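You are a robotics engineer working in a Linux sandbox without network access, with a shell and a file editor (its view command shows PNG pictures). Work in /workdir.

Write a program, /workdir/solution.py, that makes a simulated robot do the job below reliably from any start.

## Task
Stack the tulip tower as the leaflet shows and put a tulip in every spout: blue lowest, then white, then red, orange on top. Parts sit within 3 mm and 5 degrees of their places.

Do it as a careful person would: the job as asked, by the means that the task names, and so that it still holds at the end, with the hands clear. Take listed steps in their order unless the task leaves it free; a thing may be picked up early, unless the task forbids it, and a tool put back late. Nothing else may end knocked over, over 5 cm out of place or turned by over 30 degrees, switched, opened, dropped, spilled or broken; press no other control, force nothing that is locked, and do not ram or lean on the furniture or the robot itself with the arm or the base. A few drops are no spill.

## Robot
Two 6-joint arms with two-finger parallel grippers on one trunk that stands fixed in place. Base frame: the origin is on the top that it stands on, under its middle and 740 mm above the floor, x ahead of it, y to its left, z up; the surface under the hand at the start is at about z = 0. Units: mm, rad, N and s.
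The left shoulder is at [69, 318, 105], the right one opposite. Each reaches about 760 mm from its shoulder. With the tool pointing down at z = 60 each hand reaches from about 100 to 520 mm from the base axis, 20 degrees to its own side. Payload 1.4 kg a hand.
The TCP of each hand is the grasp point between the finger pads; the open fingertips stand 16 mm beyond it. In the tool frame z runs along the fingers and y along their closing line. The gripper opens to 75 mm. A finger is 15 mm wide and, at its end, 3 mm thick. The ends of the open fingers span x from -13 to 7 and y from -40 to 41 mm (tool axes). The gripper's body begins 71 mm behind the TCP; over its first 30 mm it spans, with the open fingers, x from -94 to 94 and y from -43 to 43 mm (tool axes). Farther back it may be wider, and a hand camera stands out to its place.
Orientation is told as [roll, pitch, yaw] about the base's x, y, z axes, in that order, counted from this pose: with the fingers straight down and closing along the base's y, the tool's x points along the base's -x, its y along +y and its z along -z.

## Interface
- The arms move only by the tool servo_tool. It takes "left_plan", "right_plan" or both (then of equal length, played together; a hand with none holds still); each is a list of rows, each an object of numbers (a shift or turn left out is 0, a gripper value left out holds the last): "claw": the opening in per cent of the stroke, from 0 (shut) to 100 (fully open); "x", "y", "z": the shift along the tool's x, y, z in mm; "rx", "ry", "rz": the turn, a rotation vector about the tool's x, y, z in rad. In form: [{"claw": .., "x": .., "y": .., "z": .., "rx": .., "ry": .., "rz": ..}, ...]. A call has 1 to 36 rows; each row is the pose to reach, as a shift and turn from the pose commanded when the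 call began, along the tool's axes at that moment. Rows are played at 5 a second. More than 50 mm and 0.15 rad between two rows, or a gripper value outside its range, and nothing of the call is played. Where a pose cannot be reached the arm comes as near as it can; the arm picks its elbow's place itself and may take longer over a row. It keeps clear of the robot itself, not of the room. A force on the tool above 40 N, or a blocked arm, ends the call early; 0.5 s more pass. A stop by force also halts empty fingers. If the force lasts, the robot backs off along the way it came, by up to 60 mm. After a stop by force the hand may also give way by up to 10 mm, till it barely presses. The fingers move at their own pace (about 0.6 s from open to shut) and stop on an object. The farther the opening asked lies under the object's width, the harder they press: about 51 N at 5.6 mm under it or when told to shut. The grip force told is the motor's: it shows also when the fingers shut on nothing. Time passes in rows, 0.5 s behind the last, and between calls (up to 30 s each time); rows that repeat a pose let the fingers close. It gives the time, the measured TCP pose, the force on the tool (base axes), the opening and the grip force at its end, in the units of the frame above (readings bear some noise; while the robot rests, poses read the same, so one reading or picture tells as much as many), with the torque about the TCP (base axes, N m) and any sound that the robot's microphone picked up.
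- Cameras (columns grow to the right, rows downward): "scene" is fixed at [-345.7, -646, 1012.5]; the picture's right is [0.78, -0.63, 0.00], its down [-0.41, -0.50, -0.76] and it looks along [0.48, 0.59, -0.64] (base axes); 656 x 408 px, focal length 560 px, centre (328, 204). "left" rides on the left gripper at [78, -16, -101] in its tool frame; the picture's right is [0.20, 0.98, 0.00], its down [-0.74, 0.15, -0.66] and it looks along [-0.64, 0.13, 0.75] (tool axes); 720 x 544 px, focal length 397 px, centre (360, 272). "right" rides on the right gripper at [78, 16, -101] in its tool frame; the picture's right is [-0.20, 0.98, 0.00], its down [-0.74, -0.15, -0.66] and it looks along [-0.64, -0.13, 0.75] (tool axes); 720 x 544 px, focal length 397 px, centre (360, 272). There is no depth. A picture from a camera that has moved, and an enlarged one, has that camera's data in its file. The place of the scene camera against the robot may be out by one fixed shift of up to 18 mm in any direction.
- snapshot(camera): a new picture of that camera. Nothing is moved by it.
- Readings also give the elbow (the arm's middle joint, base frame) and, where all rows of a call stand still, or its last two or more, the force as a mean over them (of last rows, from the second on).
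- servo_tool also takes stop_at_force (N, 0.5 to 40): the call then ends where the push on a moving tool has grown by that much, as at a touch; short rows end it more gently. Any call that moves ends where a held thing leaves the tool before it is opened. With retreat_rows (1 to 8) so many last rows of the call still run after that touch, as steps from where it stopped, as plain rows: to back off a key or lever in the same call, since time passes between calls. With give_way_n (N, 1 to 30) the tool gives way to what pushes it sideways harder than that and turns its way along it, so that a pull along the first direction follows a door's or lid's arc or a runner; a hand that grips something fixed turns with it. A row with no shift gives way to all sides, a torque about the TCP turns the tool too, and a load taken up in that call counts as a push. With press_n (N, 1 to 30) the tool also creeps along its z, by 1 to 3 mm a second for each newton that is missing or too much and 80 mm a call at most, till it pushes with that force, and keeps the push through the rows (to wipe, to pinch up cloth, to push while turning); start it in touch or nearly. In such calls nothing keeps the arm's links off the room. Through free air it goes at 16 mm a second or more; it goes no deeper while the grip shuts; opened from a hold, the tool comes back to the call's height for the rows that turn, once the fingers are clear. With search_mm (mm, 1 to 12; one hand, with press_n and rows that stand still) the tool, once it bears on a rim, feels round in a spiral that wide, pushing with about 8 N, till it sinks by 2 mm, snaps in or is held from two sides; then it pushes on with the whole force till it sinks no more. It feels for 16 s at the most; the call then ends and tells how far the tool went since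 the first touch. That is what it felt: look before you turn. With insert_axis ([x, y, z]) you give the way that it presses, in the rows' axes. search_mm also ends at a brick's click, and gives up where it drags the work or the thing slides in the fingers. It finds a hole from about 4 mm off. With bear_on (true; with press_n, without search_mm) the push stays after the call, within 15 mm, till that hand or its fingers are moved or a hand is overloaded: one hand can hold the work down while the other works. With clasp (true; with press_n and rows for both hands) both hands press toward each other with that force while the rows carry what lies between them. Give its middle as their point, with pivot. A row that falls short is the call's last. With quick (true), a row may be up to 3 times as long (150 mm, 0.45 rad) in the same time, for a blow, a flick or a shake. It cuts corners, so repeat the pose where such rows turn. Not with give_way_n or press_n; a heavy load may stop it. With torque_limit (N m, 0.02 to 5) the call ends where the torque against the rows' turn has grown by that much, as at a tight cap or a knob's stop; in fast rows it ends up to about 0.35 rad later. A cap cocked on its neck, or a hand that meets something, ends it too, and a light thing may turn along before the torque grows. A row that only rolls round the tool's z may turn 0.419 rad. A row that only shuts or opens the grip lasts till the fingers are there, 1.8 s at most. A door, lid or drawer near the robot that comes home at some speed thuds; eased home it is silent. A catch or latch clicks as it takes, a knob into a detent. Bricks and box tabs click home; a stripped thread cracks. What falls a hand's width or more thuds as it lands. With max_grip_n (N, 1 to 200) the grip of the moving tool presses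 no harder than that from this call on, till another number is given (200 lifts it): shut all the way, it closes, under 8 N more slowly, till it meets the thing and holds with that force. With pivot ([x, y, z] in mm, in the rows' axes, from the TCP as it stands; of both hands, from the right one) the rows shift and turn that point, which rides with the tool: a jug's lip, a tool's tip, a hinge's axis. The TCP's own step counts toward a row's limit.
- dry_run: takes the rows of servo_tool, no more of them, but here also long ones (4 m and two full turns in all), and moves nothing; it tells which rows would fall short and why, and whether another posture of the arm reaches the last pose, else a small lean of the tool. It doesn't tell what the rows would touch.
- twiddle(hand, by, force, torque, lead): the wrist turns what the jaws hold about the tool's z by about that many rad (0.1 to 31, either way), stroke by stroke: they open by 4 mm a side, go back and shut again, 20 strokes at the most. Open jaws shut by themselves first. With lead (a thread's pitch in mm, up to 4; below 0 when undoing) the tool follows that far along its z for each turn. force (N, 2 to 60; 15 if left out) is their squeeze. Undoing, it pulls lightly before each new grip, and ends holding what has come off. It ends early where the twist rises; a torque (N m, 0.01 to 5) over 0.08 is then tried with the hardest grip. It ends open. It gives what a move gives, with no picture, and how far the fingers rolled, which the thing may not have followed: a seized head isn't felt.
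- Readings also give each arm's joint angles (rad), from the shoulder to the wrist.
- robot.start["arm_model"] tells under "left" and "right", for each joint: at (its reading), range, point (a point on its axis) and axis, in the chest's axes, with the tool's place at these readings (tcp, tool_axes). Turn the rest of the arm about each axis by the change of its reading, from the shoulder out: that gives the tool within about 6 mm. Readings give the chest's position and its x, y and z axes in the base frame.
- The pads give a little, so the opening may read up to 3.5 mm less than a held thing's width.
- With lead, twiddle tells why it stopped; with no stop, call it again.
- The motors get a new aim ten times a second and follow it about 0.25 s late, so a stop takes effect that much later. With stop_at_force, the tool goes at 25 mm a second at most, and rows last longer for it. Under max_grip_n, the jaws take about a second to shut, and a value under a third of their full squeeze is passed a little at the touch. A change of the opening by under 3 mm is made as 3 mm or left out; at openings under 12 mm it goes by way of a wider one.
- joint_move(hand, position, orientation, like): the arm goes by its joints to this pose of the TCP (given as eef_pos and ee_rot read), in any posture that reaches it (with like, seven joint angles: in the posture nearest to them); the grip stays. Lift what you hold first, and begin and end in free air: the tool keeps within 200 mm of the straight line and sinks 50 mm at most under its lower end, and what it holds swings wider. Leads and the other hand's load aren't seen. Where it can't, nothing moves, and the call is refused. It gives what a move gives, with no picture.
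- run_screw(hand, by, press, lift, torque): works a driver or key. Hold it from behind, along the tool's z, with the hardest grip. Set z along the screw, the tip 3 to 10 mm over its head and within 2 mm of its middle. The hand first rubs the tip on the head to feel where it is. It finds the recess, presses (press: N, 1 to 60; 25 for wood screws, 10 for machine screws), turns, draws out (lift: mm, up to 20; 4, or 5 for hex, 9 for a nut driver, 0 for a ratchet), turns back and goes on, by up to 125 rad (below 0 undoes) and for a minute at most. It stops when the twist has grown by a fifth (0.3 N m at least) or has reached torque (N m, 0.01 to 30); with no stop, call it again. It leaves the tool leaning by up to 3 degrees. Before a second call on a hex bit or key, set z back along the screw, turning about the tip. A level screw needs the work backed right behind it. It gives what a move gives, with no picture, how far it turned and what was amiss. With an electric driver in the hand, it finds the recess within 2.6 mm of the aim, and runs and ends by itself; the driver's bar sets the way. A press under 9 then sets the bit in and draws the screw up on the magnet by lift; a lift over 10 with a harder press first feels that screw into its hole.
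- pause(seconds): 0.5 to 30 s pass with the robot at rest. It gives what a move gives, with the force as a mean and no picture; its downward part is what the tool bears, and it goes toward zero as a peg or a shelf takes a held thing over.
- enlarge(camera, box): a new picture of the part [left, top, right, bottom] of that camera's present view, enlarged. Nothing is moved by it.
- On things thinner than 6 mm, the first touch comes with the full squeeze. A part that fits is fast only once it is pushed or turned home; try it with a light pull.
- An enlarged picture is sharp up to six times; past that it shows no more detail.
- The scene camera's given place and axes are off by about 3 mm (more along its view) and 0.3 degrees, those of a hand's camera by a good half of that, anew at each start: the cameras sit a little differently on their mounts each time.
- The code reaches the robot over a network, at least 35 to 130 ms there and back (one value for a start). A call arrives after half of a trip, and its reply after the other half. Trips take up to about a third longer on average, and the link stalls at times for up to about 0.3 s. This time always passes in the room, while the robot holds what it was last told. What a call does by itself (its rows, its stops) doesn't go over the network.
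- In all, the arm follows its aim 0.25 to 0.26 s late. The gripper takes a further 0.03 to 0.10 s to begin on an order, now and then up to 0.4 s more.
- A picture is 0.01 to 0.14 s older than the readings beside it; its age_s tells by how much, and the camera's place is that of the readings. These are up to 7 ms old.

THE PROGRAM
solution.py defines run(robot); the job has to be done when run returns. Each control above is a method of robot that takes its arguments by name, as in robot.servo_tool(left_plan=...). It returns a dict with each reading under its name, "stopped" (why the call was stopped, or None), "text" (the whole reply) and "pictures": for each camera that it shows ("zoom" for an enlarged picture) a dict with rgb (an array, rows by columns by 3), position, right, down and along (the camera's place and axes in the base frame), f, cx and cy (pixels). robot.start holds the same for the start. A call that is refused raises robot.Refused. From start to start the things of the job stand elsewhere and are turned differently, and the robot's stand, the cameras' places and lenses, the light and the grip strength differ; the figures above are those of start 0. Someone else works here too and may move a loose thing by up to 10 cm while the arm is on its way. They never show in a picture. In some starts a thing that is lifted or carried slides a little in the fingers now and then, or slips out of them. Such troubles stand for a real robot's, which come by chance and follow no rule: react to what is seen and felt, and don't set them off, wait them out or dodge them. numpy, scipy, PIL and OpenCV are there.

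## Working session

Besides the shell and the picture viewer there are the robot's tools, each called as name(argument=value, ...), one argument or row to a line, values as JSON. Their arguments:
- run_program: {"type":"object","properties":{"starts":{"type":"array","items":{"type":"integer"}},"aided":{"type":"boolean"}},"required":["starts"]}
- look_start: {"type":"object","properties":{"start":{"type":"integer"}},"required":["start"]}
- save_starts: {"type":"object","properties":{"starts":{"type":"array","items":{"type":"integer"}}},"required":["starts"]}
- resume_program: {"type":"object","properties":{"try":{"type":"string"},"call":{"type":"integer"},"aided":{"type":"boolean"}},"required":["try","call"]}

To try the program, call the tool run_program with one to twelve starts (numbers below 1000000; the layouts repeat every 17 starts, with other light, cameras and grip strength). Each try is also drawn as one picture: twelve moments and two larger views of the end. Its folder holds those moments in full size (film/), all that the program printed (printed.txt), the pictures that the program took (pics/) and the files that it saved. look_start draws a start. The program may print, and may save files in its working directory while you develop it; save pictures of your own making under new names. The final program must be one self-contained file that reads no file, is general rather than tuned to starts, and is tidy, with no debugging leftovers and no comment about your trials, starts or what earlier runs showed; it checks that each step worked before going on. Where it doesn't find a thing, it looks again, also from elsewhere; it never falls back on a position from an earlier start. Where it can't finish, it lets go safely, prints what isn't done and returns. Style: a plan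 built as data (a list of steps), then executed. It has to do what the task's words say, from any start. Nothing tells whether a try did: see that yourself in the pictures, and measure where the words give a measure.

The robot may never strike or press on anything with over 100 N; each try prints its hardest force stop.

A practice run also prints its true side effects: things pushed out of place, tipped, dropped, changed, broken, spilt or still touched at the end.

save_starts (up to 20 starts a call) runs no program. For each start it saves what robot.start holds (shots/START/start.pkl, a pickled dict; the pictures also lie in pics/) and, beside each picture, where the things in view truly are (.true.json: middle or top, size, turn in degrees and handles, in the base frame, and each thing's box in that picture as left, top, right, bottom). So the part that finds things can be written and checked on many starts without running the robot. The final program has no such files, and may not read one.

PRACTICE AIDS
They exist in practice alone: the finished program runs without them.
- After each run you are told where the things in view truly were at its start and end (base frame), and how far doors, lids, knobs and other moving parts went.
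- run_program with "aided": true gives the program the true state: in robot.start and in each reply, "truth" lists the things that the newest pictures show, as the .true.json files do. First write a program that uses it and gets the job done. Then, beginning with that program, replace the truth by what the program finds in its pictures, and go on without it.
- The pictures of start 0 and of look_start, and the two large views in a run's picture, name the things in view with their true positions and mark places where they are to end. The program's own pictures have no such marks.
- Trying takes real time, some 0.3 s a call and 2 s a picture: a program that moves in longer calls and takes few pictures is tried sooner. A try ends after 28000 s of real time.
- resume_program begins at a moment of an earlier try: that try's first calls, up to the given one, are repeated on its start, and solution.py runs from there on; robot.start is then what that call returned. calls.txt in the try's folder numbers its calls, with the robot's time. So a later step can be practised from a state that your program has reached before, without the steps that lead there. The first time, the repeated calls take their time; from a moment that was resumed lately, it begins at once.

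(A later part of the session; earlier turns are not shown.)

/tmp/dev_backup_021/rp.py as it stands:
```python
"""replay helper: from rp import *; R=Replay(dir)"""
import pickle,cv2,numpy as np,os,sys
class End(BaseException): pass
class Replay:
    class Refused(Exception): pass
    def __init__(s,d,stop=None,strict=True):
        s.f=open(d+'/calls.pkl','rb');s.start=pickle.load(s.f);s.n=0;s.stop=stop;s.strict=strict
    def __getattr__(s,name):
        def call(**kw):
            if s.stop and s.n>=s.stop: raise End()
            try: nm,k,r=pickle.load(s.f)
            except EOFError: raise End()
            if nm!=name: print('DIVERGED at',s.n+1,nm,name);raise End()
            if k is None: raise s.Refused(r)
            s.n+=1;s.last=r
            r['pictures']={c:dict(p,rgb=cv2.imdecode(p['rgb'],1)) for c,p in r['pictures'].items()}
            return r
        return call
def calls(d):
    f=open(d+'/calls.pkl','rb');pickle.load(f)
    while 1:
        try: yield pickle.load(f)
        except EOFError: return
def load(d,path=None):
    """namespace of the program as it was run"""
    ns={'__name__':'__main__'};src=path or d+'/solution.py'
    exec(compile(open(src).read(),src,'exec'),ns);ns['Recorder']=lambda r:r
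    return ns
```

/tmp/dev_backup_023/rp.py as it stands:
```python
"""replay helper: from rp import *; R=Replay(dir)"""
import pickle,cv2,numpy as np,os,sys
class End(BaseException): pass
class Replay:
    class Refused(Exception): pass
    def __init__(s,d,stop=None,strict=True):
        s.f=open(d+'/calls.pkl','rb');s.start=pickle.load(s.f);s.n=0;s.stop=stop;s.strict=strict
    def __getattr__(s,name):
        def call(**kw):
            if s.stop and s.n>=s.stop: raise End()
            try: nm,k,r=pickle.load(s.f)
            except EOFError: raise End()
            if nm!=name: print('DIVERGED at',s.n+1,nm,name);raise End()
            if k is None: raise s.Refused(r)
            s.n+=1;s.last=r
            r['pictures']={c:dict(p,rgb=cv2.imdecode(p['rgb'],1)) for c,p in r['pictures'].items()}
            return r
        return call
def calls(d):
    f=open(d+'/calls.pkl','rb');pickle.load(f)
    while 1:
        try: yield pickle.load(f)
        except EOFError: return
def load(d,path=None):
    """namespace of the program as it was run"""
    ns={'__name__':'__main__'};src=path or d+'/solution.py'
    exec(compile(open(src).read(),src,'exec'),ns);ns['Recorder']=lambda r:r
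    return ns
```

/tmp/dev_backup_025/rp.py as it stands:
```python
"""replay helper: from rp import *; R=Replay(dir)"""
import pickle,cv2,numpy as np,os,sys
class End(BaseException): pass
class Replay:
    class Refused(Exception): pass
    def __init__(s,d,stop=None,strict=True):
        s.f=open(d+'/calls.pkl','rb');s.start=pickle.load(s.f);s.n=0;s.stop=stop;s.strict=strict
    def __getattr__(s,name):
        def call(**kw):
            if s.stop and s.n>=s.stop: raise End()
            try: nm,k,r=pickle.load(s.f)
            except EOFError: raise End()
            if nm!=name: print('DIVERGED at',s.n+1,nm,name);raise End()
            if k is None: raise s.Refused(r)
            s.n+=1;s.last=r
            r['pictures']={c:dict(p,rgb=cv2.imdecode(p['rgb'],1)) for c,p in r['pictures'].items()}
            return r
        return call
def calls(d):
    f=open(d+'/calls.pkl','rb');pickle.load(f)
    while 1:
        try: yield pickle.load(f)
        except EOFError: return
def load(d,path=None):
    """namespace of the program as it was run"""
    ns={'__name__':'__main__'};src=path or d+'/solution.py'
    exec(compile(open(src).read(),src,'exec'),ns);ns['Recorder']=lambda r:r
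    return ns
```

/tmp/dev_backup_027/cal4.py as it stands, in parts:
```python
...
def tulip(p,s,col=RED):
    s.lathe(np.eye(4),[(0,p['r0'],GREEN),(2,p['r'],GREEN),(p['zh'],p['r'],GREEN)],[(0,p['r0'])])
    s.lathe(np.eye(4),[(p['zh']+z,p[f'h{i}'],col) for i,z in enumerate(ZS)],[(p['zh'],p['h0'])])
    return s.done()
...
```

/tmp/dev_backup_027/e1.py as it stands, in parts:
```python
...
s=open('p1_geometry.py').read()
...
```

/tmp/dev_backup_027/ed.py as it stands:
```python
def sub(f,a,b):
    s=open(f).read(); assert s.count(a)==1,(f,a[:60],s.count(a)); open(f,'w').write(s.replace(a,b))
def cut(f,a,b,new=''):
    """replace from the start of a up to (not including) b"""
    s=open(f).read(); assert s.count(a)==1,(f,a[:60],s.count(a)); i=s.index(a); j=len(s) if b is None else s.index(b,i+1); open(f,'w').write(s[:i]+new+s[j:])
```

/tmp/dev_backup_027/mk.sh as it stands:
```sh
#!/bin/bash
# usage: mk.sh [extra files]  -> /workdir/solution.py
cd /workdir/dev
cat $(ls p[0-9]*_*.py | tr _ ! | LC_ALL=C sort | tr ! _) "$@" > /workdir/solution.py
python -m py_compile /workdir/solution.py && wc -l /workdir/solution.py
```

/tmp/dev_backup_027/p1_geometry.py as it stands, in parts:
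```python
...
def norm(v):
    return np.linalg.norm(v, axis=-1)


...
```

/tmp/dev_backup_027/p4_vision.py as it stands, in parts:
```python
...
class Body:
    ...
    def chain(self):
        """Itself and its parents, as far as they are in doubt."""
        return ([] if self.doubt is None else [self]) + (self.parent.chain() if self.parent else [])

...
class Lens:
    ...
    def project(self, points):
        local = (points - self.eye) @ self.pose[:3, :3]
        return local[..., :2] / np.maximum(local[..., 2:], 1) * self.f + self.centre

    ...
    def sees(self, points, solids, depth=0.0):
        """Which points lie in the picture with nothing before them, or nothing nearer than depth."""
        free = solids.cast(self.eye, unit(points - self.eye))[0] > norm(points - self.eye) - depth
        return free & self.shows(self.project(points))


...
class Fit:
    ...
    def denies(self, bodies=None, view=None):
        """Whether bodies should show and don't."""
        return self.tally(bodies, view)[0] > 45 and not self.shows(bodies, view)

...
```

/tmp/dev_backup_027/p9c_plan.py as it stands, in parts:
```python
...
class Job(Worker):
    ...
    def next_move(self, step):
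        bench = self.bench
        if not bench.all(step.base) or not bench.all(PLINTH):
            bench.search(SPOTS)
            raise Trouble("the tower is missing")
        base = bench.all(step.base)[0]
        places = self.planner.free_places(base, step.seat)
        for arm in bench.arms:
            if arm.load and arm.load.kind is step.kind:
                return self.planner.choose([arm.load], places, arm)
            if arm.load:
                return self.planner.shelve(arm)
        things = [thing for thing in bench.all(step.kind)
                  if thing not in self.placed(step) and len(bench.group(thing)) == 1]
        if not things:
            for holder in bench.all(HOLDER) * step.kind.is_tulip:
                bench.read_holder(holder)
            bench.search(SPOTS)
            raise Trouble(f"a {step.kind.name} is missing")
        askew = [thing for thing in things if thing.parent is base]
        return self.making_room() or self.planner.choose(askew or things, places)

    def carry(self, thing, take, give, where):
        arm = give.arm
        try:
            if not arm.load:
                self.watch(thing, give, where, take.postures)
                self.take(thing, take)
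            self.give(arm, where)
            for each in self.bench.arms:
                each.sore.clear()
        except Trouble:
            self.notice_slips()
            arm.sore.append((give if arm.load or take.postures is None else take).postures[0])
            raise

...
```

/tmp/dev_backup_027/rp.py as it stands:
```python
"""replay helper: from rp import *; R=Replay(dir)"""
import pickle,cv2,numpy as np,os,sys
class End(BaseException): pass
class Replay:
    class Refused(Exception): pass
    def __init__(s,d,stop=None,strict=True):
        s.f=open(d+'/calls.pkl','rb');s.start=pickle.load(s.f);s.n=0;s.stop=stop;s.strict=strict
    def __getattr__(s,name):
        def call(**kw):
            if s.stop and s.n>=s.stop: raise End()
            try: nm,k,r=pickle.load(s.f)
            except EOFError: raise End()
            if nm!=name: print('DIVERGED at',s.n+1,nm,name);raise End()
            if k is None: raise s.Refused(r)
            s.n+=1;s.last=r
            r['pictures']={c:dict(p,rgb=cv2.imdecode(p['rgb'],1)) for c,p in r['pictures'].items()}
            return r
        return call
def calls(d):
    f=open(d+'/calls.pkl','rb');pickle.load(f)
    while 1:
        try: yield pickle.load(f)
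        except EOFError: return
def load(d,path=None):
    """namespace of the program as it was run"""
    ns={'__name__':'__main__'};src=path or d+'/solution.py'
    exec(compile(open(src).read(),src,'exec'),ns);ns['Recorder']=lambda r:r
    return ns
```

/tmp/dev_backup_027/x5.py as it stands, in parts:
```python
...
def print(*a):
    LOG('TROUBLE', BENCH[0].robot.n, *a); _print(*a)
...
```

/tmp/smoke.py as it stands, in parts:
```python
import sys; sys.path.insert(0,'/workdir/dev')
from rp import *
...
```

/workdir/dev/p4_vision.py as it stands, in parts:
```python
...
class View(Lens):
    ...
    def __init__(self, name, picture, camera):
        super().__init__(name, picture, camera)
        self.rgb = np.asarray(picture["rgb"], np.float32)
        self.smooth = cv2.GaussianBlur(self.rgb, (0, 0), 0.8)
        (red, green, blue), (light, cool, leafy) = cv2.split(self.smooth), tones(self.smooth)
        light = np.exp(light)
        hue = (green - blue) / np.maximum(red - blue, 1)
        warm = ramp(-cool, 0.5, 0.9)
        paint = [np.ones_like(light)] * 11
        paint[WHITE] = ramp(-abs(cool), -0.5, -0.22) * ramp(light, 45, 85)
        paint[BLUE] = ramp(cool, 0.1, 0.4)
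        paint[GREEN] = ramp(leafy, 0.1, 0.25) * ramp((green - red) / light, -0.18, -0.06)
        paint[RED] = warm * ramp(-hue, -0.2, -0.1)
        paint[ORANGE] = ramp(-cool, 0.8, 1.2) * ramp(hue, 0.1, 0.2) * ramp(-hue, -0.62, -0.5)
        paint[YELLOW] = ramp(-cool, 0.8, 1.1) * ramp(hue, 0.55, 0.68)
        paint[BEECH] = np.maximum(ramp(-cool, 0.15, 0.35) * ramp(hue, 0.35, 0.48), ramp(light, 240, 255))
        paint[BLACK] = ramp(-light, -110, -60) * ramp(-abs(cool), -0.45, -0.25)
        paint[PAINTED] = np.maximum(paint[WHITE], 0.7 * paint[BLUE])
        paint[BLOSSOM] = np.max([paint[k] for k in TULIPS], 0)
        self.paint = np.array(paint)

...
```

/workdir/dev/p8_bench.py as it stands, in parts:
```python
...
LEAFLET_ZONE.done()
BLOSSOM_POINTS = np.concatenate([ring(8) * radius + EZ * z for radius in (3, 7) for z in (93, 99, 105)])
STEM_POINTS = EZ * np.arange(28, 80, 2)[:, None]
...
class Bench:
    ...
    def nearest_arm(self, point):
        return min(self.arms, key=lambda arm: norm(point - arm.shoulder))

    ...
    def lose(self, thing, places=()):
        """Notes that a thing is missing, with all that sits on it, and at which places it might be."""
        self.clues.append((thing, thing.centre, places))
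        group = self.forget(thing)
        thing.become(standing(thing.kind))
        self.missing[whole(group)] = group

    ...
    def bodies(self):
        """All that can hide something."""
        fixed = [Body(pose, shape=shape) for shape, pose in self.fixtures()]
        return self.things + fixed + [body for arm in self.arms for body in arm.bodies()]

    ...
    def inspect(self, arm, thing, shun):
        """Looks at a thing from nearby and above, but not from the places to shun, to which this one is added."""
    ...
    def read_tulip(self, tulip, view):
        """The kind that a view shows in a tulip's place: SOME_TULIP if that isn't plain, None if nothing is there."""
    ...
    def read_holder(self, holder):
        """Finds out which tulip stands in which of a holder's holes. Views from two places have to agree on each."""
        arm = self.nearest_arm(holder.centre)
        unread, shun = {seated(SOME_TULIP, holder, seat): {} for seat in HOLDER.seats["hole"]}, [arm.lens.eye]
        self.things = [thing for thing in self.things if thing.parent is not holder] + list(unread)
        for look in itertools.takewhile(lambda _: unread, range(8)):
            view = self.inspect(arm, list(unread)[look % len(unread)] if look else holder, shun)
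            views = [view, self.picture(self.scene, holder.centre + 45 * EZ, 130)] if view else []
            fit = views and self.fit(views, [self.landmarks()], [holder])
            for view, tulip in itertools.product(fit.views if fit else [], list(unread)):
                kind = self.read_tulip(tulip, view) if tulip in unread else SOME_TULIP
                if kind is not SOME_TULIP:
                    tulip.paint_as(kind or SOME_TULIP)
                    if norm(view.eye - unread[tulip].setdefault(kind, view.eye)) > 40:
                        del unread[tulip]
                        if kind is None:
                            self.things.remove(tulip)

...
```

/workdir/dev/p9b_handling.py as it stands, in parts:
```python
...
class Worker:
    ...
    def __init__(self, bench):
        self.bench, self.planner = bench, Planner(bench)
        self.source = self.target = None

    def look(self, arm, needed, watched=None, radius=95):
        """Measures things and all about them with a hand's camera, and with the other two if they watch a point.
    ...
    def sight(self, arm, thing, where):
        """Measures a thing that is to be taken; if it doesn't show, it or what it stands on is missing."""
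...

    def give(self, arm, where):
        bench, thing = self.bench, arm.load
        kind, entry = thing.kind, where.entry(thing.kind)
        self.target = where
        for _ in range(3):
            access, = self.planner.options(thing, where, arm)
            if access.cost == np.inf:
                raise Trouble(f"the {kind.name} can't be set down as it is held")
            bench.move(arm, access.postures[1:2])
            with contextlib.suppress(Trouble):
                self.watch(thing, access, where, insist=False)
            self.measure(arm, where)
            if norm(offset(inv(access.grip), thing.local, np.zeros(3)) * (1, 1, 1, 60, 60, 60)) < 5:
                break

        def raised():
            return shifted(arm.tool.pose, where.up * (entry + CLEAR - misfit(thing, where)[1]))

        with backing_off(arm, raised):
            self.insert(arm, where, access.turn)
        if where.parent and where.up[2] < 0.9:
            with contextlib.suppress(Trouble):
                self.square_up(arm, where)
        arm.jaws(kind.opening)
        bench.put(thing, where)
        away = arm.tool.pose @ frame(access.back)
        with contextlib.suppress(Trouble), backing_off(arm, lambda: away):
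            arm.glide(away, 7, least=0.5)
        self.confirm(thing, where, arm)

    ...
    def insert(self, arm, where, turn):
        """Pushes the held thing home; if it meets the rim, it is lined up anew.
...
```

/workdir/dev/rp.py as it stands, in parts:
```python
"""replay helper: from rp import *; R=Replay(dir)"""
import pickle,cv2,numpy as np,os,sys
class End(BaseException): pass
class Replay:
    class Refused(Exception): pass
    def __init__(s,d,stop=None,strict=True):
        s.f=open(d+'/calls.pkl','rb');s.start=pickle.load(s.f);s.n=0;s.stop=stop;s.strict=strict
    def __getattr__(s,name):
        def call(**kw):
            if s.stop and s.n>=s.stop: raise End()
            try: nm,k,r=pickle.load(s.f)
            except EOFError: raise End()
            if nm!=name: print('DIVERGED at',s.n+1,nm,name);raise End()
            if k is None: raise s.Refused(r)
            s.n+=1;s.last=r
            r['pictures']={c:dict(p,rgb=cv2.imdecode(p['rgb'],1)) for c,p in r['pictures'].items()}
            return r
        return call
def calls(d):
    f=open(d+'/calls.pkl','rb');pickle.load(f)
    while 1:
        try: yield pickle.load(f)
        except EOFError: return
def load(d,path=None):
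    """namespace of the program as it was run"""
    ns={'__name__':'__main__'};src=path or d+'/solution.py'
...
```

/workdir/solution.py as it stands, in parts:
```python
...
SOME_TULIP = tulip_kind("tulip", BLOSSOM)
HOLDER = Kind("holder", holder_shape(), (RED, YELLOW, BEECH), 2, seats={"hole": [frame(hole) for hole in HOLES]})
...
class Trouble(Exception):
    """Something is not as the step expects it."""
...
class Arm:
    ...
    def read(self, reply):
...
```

View /workdir/runs/031_start257/film.png

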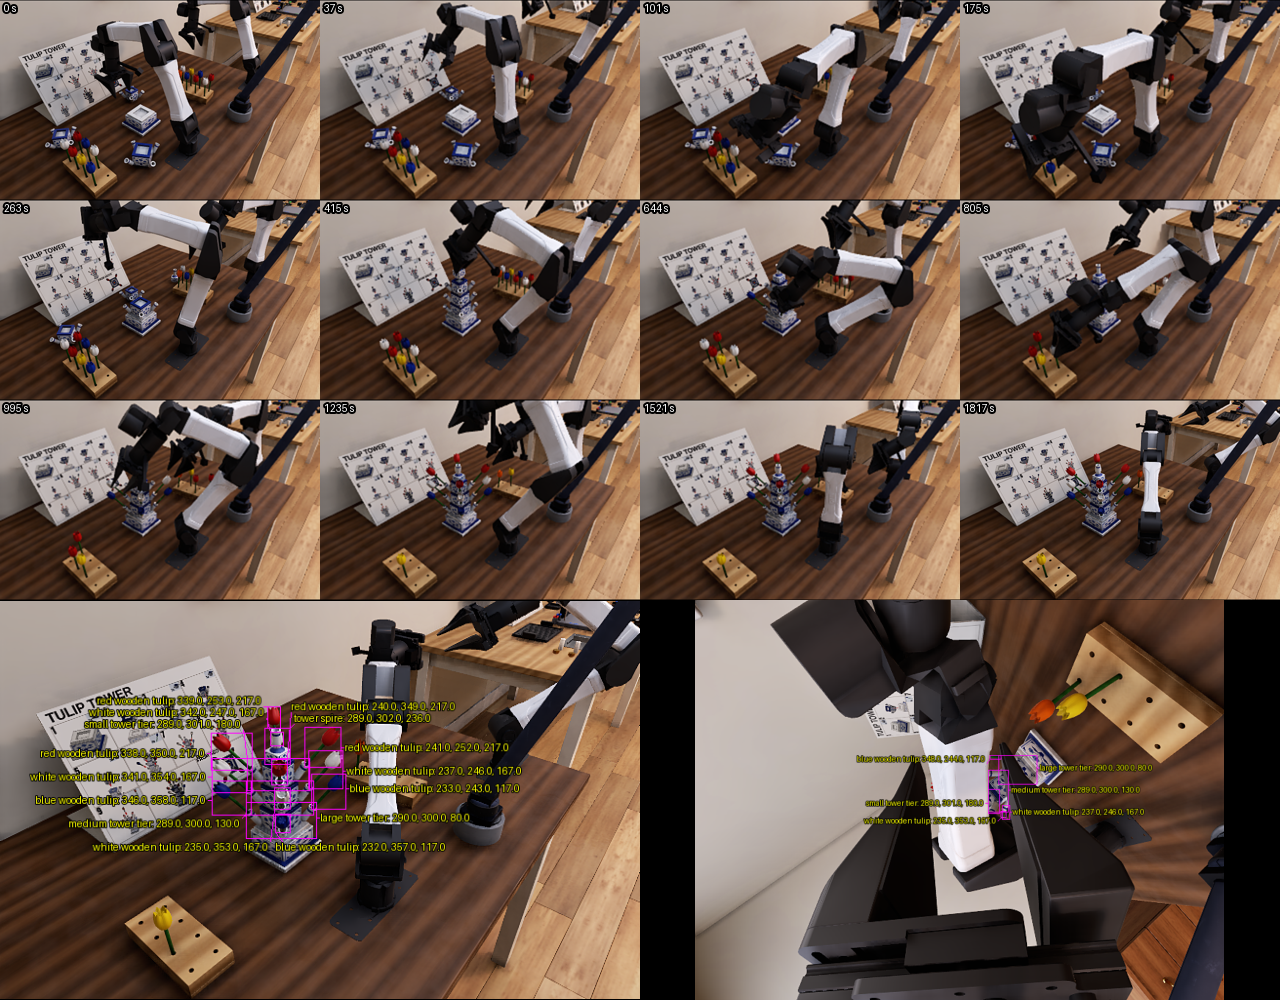

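```bash
cd /workdir/runs/031_start257; ls pics | grep png | sort -n | awk -F_ '$1>690' | tr '\n' ' ' | cut -c1-1500; echo; ls pics | grep png | sort -n | tail -12 | tr '\n' ' '; cat /workdir/mont.py
```

```text
692_left.png 698_left.png 699_zoom.png 700_zoom.png 702_left.png 703_zoom.png 704_zoom.png 706_left.png 707_zoom.png 708_zoom.png 711_left.png 712_zoom.png 713_zoom.png 716_left.png 717_zoom.png 718_zoom.png 723_right.png 725_right.png 734_right.png 735_zoom.png 736_zoom.png 738_right.png 739_zoom.png 740_zoom.png 748_right.png 749_zoom.png 750_zoom.png 753_right.png 754_zoom.png 755_zoom.png 764_right.png 765_zoom.png 766_zoom.png 770_right.png 771_zoom.png 772_zoom.png 777_right.png 779_right.png 785_right.png 786_zoom.png 787_zoom.png 789_right.png 790_zoom.png 791_zoom.png 798_right.png 799_zoom.png 800_zoom.png 803_right.png 804_zoom.png 805_zoom.png 809_right.png 810_zoom.png 811_zoom.png 816_left.png 818_left.png 822_right.png 823_zoom.png 826_right.png 827_zoom.png 830_right.png 831_zoom.png 837_left.png 839_left.png 843_right.png 844_zoom.png 847_right.png 848_zoom.png 852_right.png 853_zoom.png 857_right.png 858_zoom.png 864_left.png 866_left.png 869_right.png 870_zoom.png 875_right.png 876_zoom.png 879_right.png 880_zoom.png 887_left.png 889_left.png 892_right.png 893_zoom.png 896_right.png 897_zoom.png 900_right.png 901_zoom.png 908_left.png 911_left.png 914_right.png 915_zoom.png 918_right.png 921_right.png 922_zoom.png 925_right.png 926_zoom.png 929_right.png 930_zoom.png 933_right.png 934_zoom.png 938_right.png 939_zoom.png 943_right.png 944_zoom.png 950_left.png 951_zoom.png 954_left.png 955_zoom.png 958_left.png 959_zoom.png 962_left.png 963_zoom.png 967_righ

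1053_right.png 1054_zoom.png 1057_right.png 1058_zoom.png 1061_right.png 1062_zoom.png 1066_right.png 1067_zoom.png 1071_right.png 1072_zoom.png 1075_right.png 1076_zoom.png import sys
from PIL import Image
def mont(files,out,cols=2,scale=1.0):
    ims=[Image.open(f).convert('RGB') for f in files]
    ims=[i.resize((int(i.width*scale),int(i.height*scale)),Image.LANCZOS) for i in ims]
    w=max(i.width for i in ims);h=max(i.height for i in ims)
    rows=(len(ims)+cols-1)//cols
    W=Image.new('RGB',(w*cols,h*rows))
    for k,i in enumerate(ims): W.paste(i,((k%cols)*w,(k//cols)*h))
    W.save(out)
if __name__=='__main__':
    mont(sys.argv[4:],sys.argv[1],int(sys.argv[2]),float(sys.argv[3]))
```

```bash
cd /workdir/runs/031_start257/pics; python /workdir/mont.py /tmp/m.png 3 0.62 816_left.png 818_left.png 822_right.png 823_zoom.png 826_right.png 837_left.png 839_left.png 843_right.png 866_left.png
```

```text
(no output)
```

View /tmp/m.png

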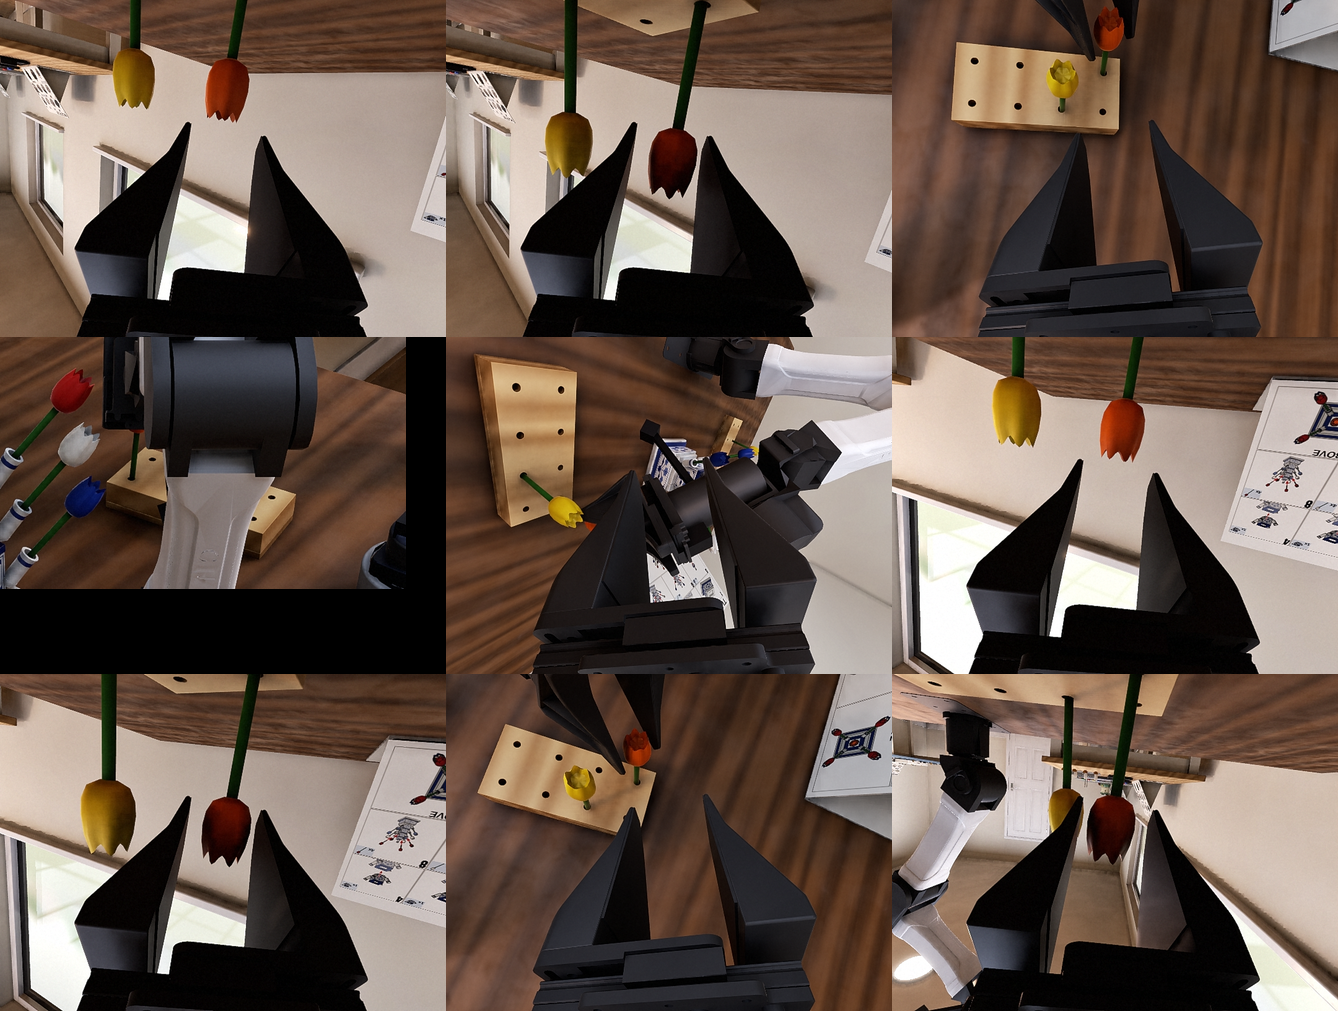

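```bash
cd /workdir; ls -d runs/029* runs/030* | tr '\n' ' '; ls runs/030_start238; cat dev/z_dev.py | head -80; df -h /workdir /tmp | tail -2
```

```text
runs/029_start224 runs/029_start225 runs/029_start226 runs/029_start227 runs/029_start229 runs/029_start230 runs/029_start232 runs/029_start233 runs/029_start234 runs/029_start236 runs/029_start237 runs/030_start224 runs/030_start230 runs/030_start238 runs/030_start239 runs/030_start240 runs/030_start241 runs/030_start242 runs/030_start243 runs/030_start244 runs/030_start245 runs/030_start246 runs/030_start247 calls.pkl
calls.txt
dev.log
end.pkl
film
film.png
fits
pics
printed.txt
solution.py
world.pkl


# ---- development hooks (never part of the final program)
import pickle, time, os
from PIL import Image
np.set_printoptions(precision=1, suppress=True, linewidth=200)
TIMES, T0 = {}, time.time()
def LOG(*a):
    with open('dev.log', 'a') as f: f.write(' '.join(map(str, a)) + '\n')
class Recorder:
    def __init__(self, robot):
        self._r, self.start, self.Refused, self.n, self.t = robot, robot.start, robot.Refused, 0, 0
        self.f = open('calls.pkl', 'wb'); pickle.dump(robot.start, self.f); self.truth = None
    def __getattr__(self, name):
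        def call(**kw):
            t0 = time.time()
            try: r = getattr(self._r, name)(**kw); e = TIMES.setdefault(name + ':' + kw.get('camera', ''), [0, 0]); e[0] += 1; e[1] += time.time() - t0
            except self.Refused as e:
                pickle.dump((name, None, str(e)), self.f); LOG('REFUSED', name, e); raise
            self.n += 1; self.t = r.get('time_s', self.t)
            s = {k: v for k, v in r.items() if k != 'pictures'}
            s['pictures'] = {c: dict(p, rgb=cv2.imencode('.png', np.asarray(p['rgb']), [cv2.IMWRITE_PNG_COMPRESSION, 1])[1]) for c, p in r.get('pictures', {}).items()}
            pickle.dump((name, kw, s), self.f); self.f.flush()
            if r.get('truth'): self.truth = r['truth']
            if r.get('stopped'): LOG('STOPPED', self.n, r['stopped'])
            return r
        return call
def _draw(view, bodies, others):
    im = np.clip(255 * (view.rgb / 255) ** .8, 0, 255).astype(np.uint8).copy()
    S = solids_of(dict.fromkeys(list(bodies) + list(others)))
    for b in bodies:
        e = Edges(view, b.shape, b.pose, S, 500)
        for p, w in zip(e.pixels, e.weights):
            cv2.circle(im, tuple(np.rint(p * 16).astype(int)), 12, (0, 255, 0) if w > .5 else (255, 0, 255), -1, cv2.LINE_AA, 4)
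    return im
_fit = Bench.fit
_count = itertools.count()
DRAW = True
def _dev_fit(self, views, groups, needed=(), *o):
    k = next(_count); t = time.process_time()
    made = []
    init, improve = Fit.__init__, Fit.improve
    if getattr(init, 'spy', 0): init, improve = init.spy
    outer = Fit.__init__, Fit.improve
    def spy(f, *a, **kw):
        init(f, *a, **kw); made.append(f); tell(f)
    def spy2(f, s, *a):
        old = f.score(); improve(f, s, *a)
        if f.score() != old: tell(f, 'AFRESH' if a else 'WIDER')
    spy.spy = init, improve
    def tell(f, tag=''):
        sc = lambda b=None, v=None: '%.2f/%d' % (f.tally(b, v)[2] / (f.tally(b, v)[0] + 8), f.tally(b, v)[0])
        txt = ' '.join(v.name[0] + ':' + sc(None, v) for v in views)
        txt += ' | ' + ' '.join(b.kind.name[:5] + ':' + sc([b]) for g in groups for b in g if b in needed or f.denies([b]))
        for a_ in self.arms:
            if a_.tool in f.slots:
                d = offset(f.before[a_.tool][0], a_.tool.local, a_.tool.anchor); txt += ' | %s %s %s' % (a_.name[0], d[:3], d[3:] / DEG) if abs(d[:3]).max() > 2 else ''
        for b in needed:
            d = offset(f.before[b][0], b.local, b.anchor); txt += ' | %s %s %s' % (b.kind.name[:5], d[:3], d[3:] / DEG) if abs(d * [1, 1, 1, 60, 60, 60]).max() > .7 else ''
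        LOG('  fit', k, 'call', getattr(self.robot, 'n', 0), txt, '%.1fs' % (time.process_time() - t), tag)
        if DRAW:
            os.makedirs('fits', exist_ok=True)
            for v in views: Image.fromarray(_draw(v, [b for g in groups for b in g], self.bodies())).save('fits/%03d_%s.jpg' % (k, v.name), quality=85)
    Fit.__init__, Fit.improve = spy, spy2
    try: r = _fit(self, views, groups, needed, *o)
    finally: Fit.__init__, Fit.improve = outer
    if r is None: LOG('  fit', k, 'REJECTED')
    return r
Bench.fit = _dev_fit
_rec = recognise
def recognise(view, kinds, spot, known, fallen):
    t = time.process_time(); s, k, p = _rec(view, kinds, spot, known, fallen)
    LOG('  recognise', view.name, spot[:2], '%.2f' % s, k and (k.name, p[:3, 3], round(np.degrees(np.arccos(min(1, p[2, 2]))))), '%.1fs' % (time.process_time() - t))
    return s, k, p
KINDS = {k.name: k for k in CHINA + list(TULIPS.values()) + [SOME_TULIP, HOLDER, LEAFLET]}
def dump_world(bench, name='world.pkl'):
    th = bench.things
    pickle.dump(dict(things=[(t.kind.name, t.pose, th.index(t.parent) if t.parent in th else None, t.seat) for t in th],
                     scene=(bench.scene.camera.local, bench.scene.f), arms=[(a.errors, a.doubt, a.motors, a.way) for a in bench.arms]), open(name, 'wb'))
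/dev/vda        252G   32G   50G  39% /
/dev/vda        252G   32G   50G  39% /
```

```bash
cd /workdir/runs/031_start257/pics; python - <<'E'
import cv2,numpy as np
for f,(x,y) in (('816_left',(368,135)),('818_left',(368,255)),('822_right',(348,52)),('837_left',(372,145)),('839_left',(365,245)),('843_right',(308,125)),('866_left',(350,245))):
    im=cv2.imread(f+'.png')[...,::-1].astype(float);im=cv2.GaussianBlur(im,(0,0),0.8)
    h=22 if 'left' in f else 10
    p=im[y-h:y+h:4,x-h:x+h:4].reshape(-1,3);hue=(p[:,1]-p[:,2])/np.maximum(p[:,0]-p[:,2],1)
    o=np.argsort(p[:,0]);print(f,[(p[k].round().astype(int).tolist(),round(hue[k],2)) for k in o[[len(o)//10,len(o)//2,-len(o)//10]]])
E
```

```text
816_left [([82, 17, 1], np.float64(0.2)), ([114, 27, 1], np.float64(0.23)), ([131, 38, 5], np.float64(0.26))]
818_left [([41, 4, 2], np.float64(0.07)), ([59, 9, 2], np.float64(0.11)), ([75, 11, 2], np.float64(0.13))]
822_right [([84, 22, 3], np.float64(0.23)), ([115, 33, 4], np.float64(0.26)), ([150, 47, 3], np.float64(0.3))]
837_left [([106, 27, 4], np.float64(0.22)), ([133, 35, 4], np.float64(0.24)), ([172, 50, 2], np.float64(0.28))]
839_left [([49, 4, 1], np.float64(0.07)), ([66, 10, 3], np.float64(0.11)), ([89, 15, 1], np.float64(0.15))]
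843_right [([70, 15, 2], np.float64(0.19)), ([115, 30, 2], np.float64(0.24)), ([170, 52, 4], np.float64(0.29))]
866_left [([23, 2, 1], np.float64(0.04)), ([50, 7, 2], np.float64(0.11)), ([68, 10, 2], np.float64(0.12))]
```

```bash
cd /workdir/dev; cat /tmp/smoke.py; mkdir -p /tmp/hue; cat > hue.py <<'E'
import sys,os,pickle,time,inspect
sys.path.insert(0,'/workdir/dev')
from rp import *
d=sys.argv[1];tag=os.path.basename(d);os.makedirs('/tmp/hue/'+tag,exist_ok=True);os.chdir('/tmp/hue/'+tag)
ns=load(d);ns['DRAW']=False
B=ns['Bench'];old=B.read_tulip;rec=[]
def spy(self,tulip,view):
    r=old(self,tulip,view)
    solids=ns['solids_of'](self.bodies());pts=ns['place'](tulip.pose,ns['BLOSSOM_POINTS']);pts=pts[view.sees(pts,solids,20)]
    x,y=np.clip(np.rint(view.project(pts)).astype(int),0,view.size-1).T if len(pts) else ([],[])
    rec.append((tulip,inspect.stack()[1].function,view.name,float(np.linalg.norm(view.eye-tulip.centre)),r and r.name,view.smooth[y,x] if len(pts) else np.zeros((0,3))))
    return r
B.read_tulip=spy
t=time.time()
try: ns['run'](Replay(d))
except End: pass
except BaseException as e: print('ERR',repr(e))
pickle.dump([(r[0].kind.name,)+r[1:] for r in rec],open('/tmp/hue/%s.pkl'%tag,'wb'));print(tag,len(rec),round(time.time()-t))
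E
export OMP_NUM_THREADS=1 OPENBLAS_NUM_THREADS=1
(ls -d /workdir/runs/030_start2{38,39,40,41,43,44,45,46,47} /workdir/runs/029_start2{25,26,27,29,32,33,34,36,37} | xargs -P2 -n1 python hue.py > /tmp/hue/log 2>&1 &) ; sleep 500; cat /tmp/hue/log
```

```text
import sys; sys.path.insert(0,'/workdir/dev')
from rp import *
ns={'__name__':'__main__'}
exec(compile(open('/workdir/solution.py').read(),'sol','exec'),ns)
R=Replay(sys.argv[1],int(sys.argv[2]))
try: ns['run'](R)
except End: print('end at',R.n)
ns['print']('hello')
Trying again, as the left arm stopped: it fell short.
The red tulip has slipped from the hand.
Trying again, as the right arm stopped: stopped in row 10 (right hand): the held thing left the tool; the commanded pose is now the measured one.
The tower is stacked, with a tulip in every spout.
029_start226 101 461
```

```bash
sleep 570; grep -E "^0" /tmp/hue/log
```

```text
029_start226 101 461
029_start225 107 515
029_start227 111 403
029_start229 149 467
```

```bash
sleep 560; grep -E "^0" /tmp/hue/log; cat > /tmp/hue/plot.py <<'E'
import pickle,glob,numpy as np
D={}
for f in sorted(glob.glob('/tmp/hue/*.pkl')):
    for kind,fn,cam,dist,res,rgb in pickle.load(open(f,'rb')):
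        if res not in (kind,'tulip'): print('MISREAD',f[9:-4],kind,fn,cam,round(dist),res,np.median(rgb,0) if len(rgb) else None)
        if len(rgb) and kind[:3] in('red','ora','yel'): D.setdefault(kind,[]).append(rgb)
for k,v in D.items():
    p=np.concatenate(v);r,g,b=p.T;light=p.mean(1)+12;w=(r-b)/light>0.8;p=p[w];r,g,b=p.T;hue=(g-b)/np.maximum(r-b,1)
    print(k,len(p))
    for lo,hi in ((0,30),(30,45),(45,60),(60,80),(80,100),(100,130),(130,160),(160,200),(200,240),(240,256)):
        m=(r>=lo)&(r<hi)
        if m.sum()>5: print('  ',lo,hi,m.sum(),np.percentile(hue[m],[2,10,50,90,98]).round(2))
E
python /tmp/hue/plot.py
```

```text
029_start226 101 461
029_start225 107 515
029_start227 111 403
029_start229 149 467
029_start232 69 313
029_start233 110 261
029_start234 93 269
029_start236 121 266
MISREAD 029_start225 tulip read_holder scene 1253 None [61.108063 36.009705 20.401707]
MISREAD 029_start225 tulip read_holder scene 1251 None [69.7793   42.13549  23.589344]
MISREAD 029_start225 tulip read_holder left 235 None [108.660736  71.42732   54.346863]
MISREAD 029_start226 tulip read_holder left 243 None [175.77853 151.55725 146.03316]
MISREAD 029_start226 tulip read_holder left 298 None [186.82419 134.65553  70.73215]
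MISREAD 029_start227 tulip read_holder scene 1153 None [135.41609   99.63517   61.907055]
MISREAD 029_start227 tulip read_holder scene 1153 None [128.74667   95.87184   59.623764]
MISREAD 029_start227 tulip read_holder left 228 None [207.31685 161.04915 100.94454]
MISREAD 029_start229 tulip read_holder left 264 None [99.70468  61.63789  35.661015]
MISREAD 029_start229 tulip read_holder left 327 None [176.74353 128.55423  73.62921]
MISREAD 029_start232 tulip read_holder left 321 None [73.558525 49.025764 34.92897 ]
MISREAD 029_start232 tulip read_holder scene 1206 None None
MISREAD 029_start233 tulip read_holder left 259 None [115.44503   82.708305  60.512947]
MISREAD 029_start233 tulip read_holder left 226 None [165.65727 125.79616  75.85986]
MISREAD 029_start234 tulip read_holder scene 1292 None [71.05084  41.21009  22.443577]
MISREAD 029_start234 tulip read_holder scene 1293 None [73.76042  45.03028  25.588455]
MISREAD 029_start234 tulip read_holder left 227 None [164.84198  117.95905   67.868065]
MISREAD 029_start236 tulip read_holder left 316 None [100.607956  70.26135   54.938652]
MISREAD 029_start236 tulip read_holder left 343 None [74.87687 58.56015 50.90873]
red tulip 7526
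   0 30 25 [-0.03  0.    0.01  0.04  0.06]
   30 45 47 [-0.02 -0.01  0.01  0.03  0.03]
   45 60 139 [-0.01 -0.01  0.01  0.02  0.04]
   60 80 290 [-0.01 -0.    0.01  0.02  0.04]
   80 100 484 [-0.01 -0.    0.01  0.03  0.05]
   100 130 1318 [-0.04 -0.    0.02  0.03  0.05]
   130 160 2131 [-0.03  0.    0.02  0.04  0.05]
   160 200 2540 [-0.03  0.    0.03  0.05  0.06]
   200 240 549 [-0.01  0.02  0.03  0.05  0.05]
yellow tulip 1810
   80 100 22 [0.59 0.61 0.64 0.67 0.69]
   100 130 106 [0.61 0.63 0.68 0.72 0.74]
   130 160 275 [0.66 0.67 0.72 0.76 0.81]
   160 200 692 [0.69 0.71 0.76 0.8  0.82]
   200 240 649 [0.75 0.77 0.81 0.86 0.9 ]
   240 256 57 [0.83 0.84 0.86 0.88 0.92]
orange tulip 1742
   30 45 6 [0.05 0.06 0.07 0.09 0.11]
   45 60 16 [0.06 0.07 0.11 0.12 0.12]
   60 80 42 [0.09 0.12 0.16 0.2  0.21]
   80 100 98 [0.15 0.17 0.2  0.23 0.25]
   100 130 229 [0.19 0.21 0.25 0.27 0.28]
   130 160 381 [0.21 0.24 0.27 0.3  0.31]
   160 200 656 [0.25 0.27 0.31 0.33 0.35]
   200 240 312 [0.3  0.31 0.34 0.4  0.44]
```

```bash
pkill -f "xargs -P2"; pkill -f hue.py; cd /workdir/dev; rm -rf /tmp/dev_backup_031; mkdir /tmp/dev_backup_031; cp p*_*.py /tmp/dev_backup_031/; cat ed.py; grep -n "read_holder\|def sight\|self.sight" *.py | grep -v "^ed\|^e[0-9]"
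```

```text
def sub(f,a,b):
    s=open(f).read(); assert s.count(a)==1,(f,a[:60],s.count(a)); open(f,'w').write(s.replace(a,b))
def cut(f,a,b,new=''):
    """replace from the start of a up to (not including) b"""
    s=open(f).read(); assert s.count(a)==1,(f,a[:60],s.count(a)); i=s.index(a); j=len(s) if b is None else s.index(b,i+1); open(f,'w').write(s[:i]+new+s[j:])
f1.py:11:        if 'survey' in c['stack'] or 'read_holder' in c['stack']: cs_.append(c)
f1.py:15:        if len(c['views'])!=1 or c['views'][0][0]=='scene' or 'read_holder' in c['stack']: continue
k1.py:7:        if c['k']<10 or not c['ok'] or c['stack'][1] not in('sight','inspect','read_holder') and c['k']%4: continue
k3.py:7:        if c['k']<8 or not c['ok'] or c['stack'][1] not in('sight','inspect','read_holder') and c['stack'][0]!='read_holder' and c['k']%9: continue
k8.py:6:    if c['stack'][0]!='read_holder' and (c['stack'][1]!='sight' or c['k']%2): continue
k8.py:12:        if c['stack'][0]=='read_holder': print(d[-2:],c['k'],v.name,' '.join(x for _,x in res))
p4_vision.py:262:        self.sightings, self.views = sightings, list(dict.fromkeys(view for view, _ in sightings))
p4_vision.py:284:            for view, bodies in self.sightings:
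p8_bench.py:277:    def read_holder(self, holder):
p8_bench.py:303:                self.read_holder(holder)
p9b_handling.py:81:        self.sight(arm, thing, where)
p9b_handling.py:86:                self.sight(arm, thing, where)
p9b_handling.py:98:    def sight(self, arm, thing, where):
p9b_handling.py:108:            bench.read_holder(root)
p9c_plan.py:68:                bench.read_holder(holder)
t7.py:4:    b=world(d);b.read_holder=lambda h:0;J=Job(b);t=time.time();out=[]
x5.py:15:_measure, _confirm, _carry, _print, _read = Worker.measure, Worker.confirm, Job.carry, print, Bench.read_holder
x5.py:29:Worker.measure, Worker.confirm, Job.carry, Bench.read_holder = _m, _c, _k, _r
```

```bash
cd /workdir/dev; cat > /tmp/e1.py <<'E'
from ed import *
sub('p4_vision.py','''        hue = (green - blue) / np.maximum(red - blue, 1)
''','''        hue = (green - blue) / np.maximum(red - blue, 1)
        unshaded = hue / ramp(red, -60, 160)  # Orange turns reddish in the shade.
''')
sub('p4_vision.py','warm * ramp(-hue, -0.2, -0.1)','warm * ramp(-unshaded, -0.2, -0.1)')
sub('p4_vision.py','ramp(-cool, 0.8, 1.2) * ramp(hue, 0.1, 0.2)','ramp(-cool, 0.8, 1.2) * ramp(unshaded, 0.1, 0.2)')
sub('p8_bench.py','def read_holder(self, holder):','def read_holder(self, holder, arm=None):')
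sub('p8_bench.py','''        arm = self.nearest_arm(holder.centre)
        unread''','''        arm = arm or self.nearest_arm(holder.centre)
        unread''')
sub('p9b_handling.py','''        self.source = self.target = None
''','''        self.source = self.target = None
        self.reread = False
''')
sub('p9b_handling.py','''        self.sight(arm, thing, where)
        start = arm.tool.pose
''','''        self.check_colour(arm, thing, self.sight(arm, thing, where))
        start = arm.tool.pose
''')
cut('p9b_handling.py','    def sight(self, arm, thing, where):','    def give(','''    def sight(self, arm, thing, where):
        """Measures a thing that is to be taken; if it doesn't show, it or what it stands on is missing.

        Gives the kind of tulip that it looks like, if that is plain.
        """
        bench, root, kind = self.bench, thing.chain()[-1], thing.kind
        fit = self.look(arm, [root])
        seen = bench.read_tulip(thing, fit.views[0]) if fit and kind.is_tulip and thing is not root else SOME_TULIP
        if not fit or not seen or (seen is not kind and fit.denies([thing])):
            gone = thing if fit else root
            bench.lose(gone, [where] * (gone is not root))
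            raise Trouble(f"the {gone.kind.name} is not where it was")
        return seen

    def check_colour(self, arm, thing, seen):
        """If a tulip in a holder looks like another kind, the holder is read anew; that reading then stands."""
        if seen not in (thing.kind, SOME_TULIP) and thing.parent.kind is HOLDER and not self.reread:
            self.reread = True
            self.bench.read_holder(thing.parent, arm)
            raise Trouble(f"the {thing.kind.name} shows in another colour")

''')
sub('p9c_plan.py','''            self.give(arm, where)
            for each''','''            self.give(arm, where)
            self.reread = False
            for each''')
sub('p9c_plan.py','f"a {step.kind.name} is missing"','f"no {step.kind.name} is to be found"')
E
PYTHONPATH=. python /tmp/e1.py && ./mk.sh && awk 'length>120' /workdir/solution.py | wc -l; diff /tmp/final_candidate_1.py /workdir/solution.py
cat > /tmp/hue/chk.py <<'E'
import pickle,glob,numpy as np
ramp=lambda v,a,b:np.clip((v-a)/(b-a),0,1)
for name,fix in (('old',0),('new',1)):
    out={}
    for f in sorted(glob.glob('/tmp/hue/*.pkl')):
        for kind,fn,cam,dist,res,rgb in pickle.load(open(f,'rb')):
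            if len(rgb)>24 and kind[:3] in('red','ora'):
                r,g,b=rgb.T;l=rgb.mean(1)+12;cool=(b-r)/l;hue=(g-b)/np.maximum(r-b,1);u=hue/ramp(r,-60,160) if fix else hue
                R=(ramp(-cool,.5,.9)*ramp(-u,-.2,-.1)).mean();O=(ramp(-cool,.8,1.2)*ramp(u,.1,.2)*ramp(-hue,-.62,-.5)).mean()
                out.setdefault(kind,[]).append((R-O)/(R+O+1e-6))
    for k,v in out.items(): print(name,k,len(v),np.percentile(v,[0,2,10,50,90,98,100]).round(2))
E
python /tmp/hue/chk.py
cd /workdir/runs/031_start257/pics; python - <<'E'
import json,cv2,numpy as np
ns={};exec(open('/workdir/solution.py').read(),ns)
for f,(x,y) in (('816_left',(368,135)),('818_left',(368,255)),('822_right',(348,52)),('839_left',(365,245)),('843_right',(308,125)),('866_left',(350,245))):
    v=ns['View']('l',dict(rgb=cv2.imread(f+'.png')[...,::-1],f=400,cx=360,cy=272),None);h=20 if 'left' in f else 9
    print(f,'red %.2f orange %.2f'%tuple(v.paint[k][y-h:y+h,x-h:x+h].mean() for k in (ns['RED'],ns['ORANGE'])))
E
```

```text
2293 /workdir/solution.py
0
550a551
>         unshaded = hue / ramp(red, -60, 160)  # Orange turns reddish in the shade.
556,557c557,558
<         paint[RED] = warm * ramp(-hue, -0.2, -0.1)
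<         paint[ORANGE] = ramp(-cool, 0.8, 1.2) * ramp(hue, 0.1, 0.2) * ramp(-hue, -0.62, -0.5)
---
>         paint[RED] = warm * ramp(-unshaded, -0.2, -0.1)
>         paint[ORANGE] = ramp(-cool, 0.8, 1.2) * ramp(unshaded, 0.1, 0.2) * ramp(-hue, -0.62, -0.5)
1656c1657
<     def read_holder(self, holder):
---
>     def read_holder(self, holder, arm=None):
1658c1659
<         arm = self.nearest_arm(holder.centre)
---
>         arm = arm or self.nearest_arm(holder.centre)
1932a1934
>         self.reread = False
1969c1971
<         self.sight(arm, thing, where)
---
>         self.check_colour(arm, thing, self.sight(arm, thing, where))
1987c1989,1992
<         """Measures a thing that is to be taken; if it doesn't show, it or what it stands on is missing."""
---
>         """Measures a thing that is to be taken; if it doesn't show, it or what it stands on is missing.
> 
>         Gives the kind of tulip that it looks like, if that is plain.
>         """
1995,1997c2000,2007
<         if seen not in (kind, SOME_TULIP) and root.kind is HOLDER:
<             bench.read_holder(root)
<             raise Trouble(f"what was taken for a {kind.name} looks like a {seen.name}")
---
>         return seen
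> 
>     def check_colour(self, arm, thing, seen):
>         """If a tulip in a holder looks like another kind, the holder is read anew; that reading then stands."""
>         if seen not in (thing.kind, SOME_TULIP) and thing.parent.kind is HOLDER and not self.reread:
>             self.reread = True
>             self.bench.read_holder(thing.parent, arm)
>             raise Trouble(f"the {thing.kind.name} shows in another colour")
2205c2215
<             raise Trouble(f"a {step.kind.name} is missing")
---
>             raise Trouble(f"no {step.kind.name} is to be found")
2215a2226
>             self.reread = False
old red tulip 169 [0.89 0.98 1.   1.   1.   1.   1.  ]
old orange tulip 40 [-1.   -1.   -1.   -1.   -0.83 -0.54 -0.35]
new red tulip 169 [0.88 0.95 1.   1.   1.   1.   1.  ]
new orange tulip 40 [-1.   -1.   -1.   -1.   -0.95 -0.87 -0.8 ]
816_left red 0.00 orange 1.00
818_left red 0.20 orange 0.79
822_right red 0.00 orange 1.00
839_left red 0.14 orange 0.86
843_right red 0.00 orange 1.00
866_left red 0.15 orange 0.82
```

```bash
cd /workdir/dev; cat x5.py; cat x7.py; tail -25 z_dev.py
```

```text
_run, _survey = run, Bench.survey
BENCH = []
def _dev_survey(self):
    BENCH.append(self)
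    try: _survey(self)
    finally: dump_world(self)
Bench.survey = _dev_survey
def run(robot):
    try: _run(Recorder(robot))
    finally:
        dump_world(BENCH[0], 'end.pkl')
        LOG('END cpu %.0f real %.0f' % (time.process_time(), time.time() - T0))
_measure, _confirm, _carry, _print, _read = Worker.measure, Worker.confirm, Job.carry, print, Bench.read_holder
_mis = lambda t, w: np.round(misfit(t, w) * np.array([1, 1, 1 / DEG]), 1)
def _m(self, arm, where):
    r = _measure(self, arm, where); LOG('   misfit', _mis(arm.load, where)); return r
def _c(self, thing, where, arm=None):
    try: _confirm(self, thing, where, arm)
    finally: LOG('   after', 'arm' if arm else 'AUDIT', thing.kind.name, _mis(thing, where))
def _k(self, thing, take, give, where):
    LOG('ITEM', thing.kind.name, give.arm.name, round(np.degrees(np.arctan2(give.grip[0,2],-give.grip[2,2]))), '%.0f+%.0f' % (take.cost, give.cost), where.parent and where.parent.kind.name, 'call', self.bench.robot.n, 'cpu %.0f real %.0f' % (time.process_time(), time.time() - T0))
    _carry(self, thing, take, give, where)
def _r(self, holder):
    n = self.robot.n; _read(self, holder); LOG('READ', self.robot.n - n, 'calls', [t.kind.name[:3] for t in self.group(holder)[1:]])
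def print(*a):
    LOG('TROUBLE', BENCH[0].robot.n, *a); _print(*a)
Worker.measure, Worker.confirm, Job.carry, Bench.read_holder = _m, _c, _k, _r
_scan = Bench.scan
_first = [True]
def _inj(self, lens, wide, spots, fallen):
    found = _scan(self, lens, wide, spots, fallen)
    if _first and _first.pop():
        p = np.array(self.robot.start['pictures']['scene']['position'])
        hs = self.all(HOLDER)
        if norm(p - [-99.3, -260.8, 916.8]) < 1:
            hs[1].local = frame((302, -238, 0), rot(EZ * 174 * DEG)); LOG('INJECT turn')
        if norm(p - [-27.7, -688.1, 1200.1]) < 1:
            hs[0].local = hs[0].local @ frame(46 * EY); LOG('INJECT shift')
    return found
Bench.scan = _inj
        for a_ in self.arms:
            if a_.tool in f.slots:
                d = offset(f.before[a_.tool][0], a_.tool.local, a_.tool.anchor); txt += ' | %s %s %s' % (a_.name[0], d[:3], d[3:] / DEG) if abs(d[:3]).max() > 2 else ''
        for b in needed:
            d = offset(f.before[b][0], b.local, b.anchor); txt += ' | %s %s %s' % (b.kind.name[:5], d[:3], d[3:] / DEG) if abs(d * [1, 1, 1, 60, 60, 60]).max() > .7 else ''
        LOG('  fit', k, 'call', getattr(self.robot, 'n', 0), txt, '%.1fs' % (time.process_time() - t), tag)
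        if DRAW:
            os.makedirs('fits', exist_ok=True)
            for v in views: Image.fromarray(_draw(v, [b for g in groups for b in g], self.bodies())).save('fits/%03d_%s.jpg' % (k, v.name), quality=85)
    Fit.__init__, Fit.improve = spy, spy2
    try: r = _fit(self, views, groups, needed, *o)
    finally: Fit.__init__, Fit.improve = outer
    if r is None: LOG('  fit', k, 'REJECTED')
    return r
Bench.fit = _dev_fit
_rec = recognise
def recognise(view, kinds, spot, known, fallen):
    t = time.process_time(); s, k, p = _rec(view, kinds, spot, known, fallen)
    LOG('  recognise', view.name, spot[:2], '%.2f' % s, k and (k.name, p[:3, 3], round(np.degrees(np.arccos(min(1, p[2, 2]))))), '%.1fs' % (time.process_time() - t))
    return s, k, p
KINDS = {k.name: k for k in CHINA + list(TULIPS.values()) + [SOME_TULIP, HOLDER, LEAFLET]}
def dump_world(bench, name='world.pkl'):
    th = bench.things
    pickle.dump(dict(things=[(t.kind.name, t.pose, th.index(t.parent) if t.parent in th else None, t.seat) for t in th],
                     scene=(bench.scene.camera.local, bench.scene.f), arms=[(a.errors, a.doubt, a.motors, a.way) for a in bench.arms]), open(name, 'wb'))
```

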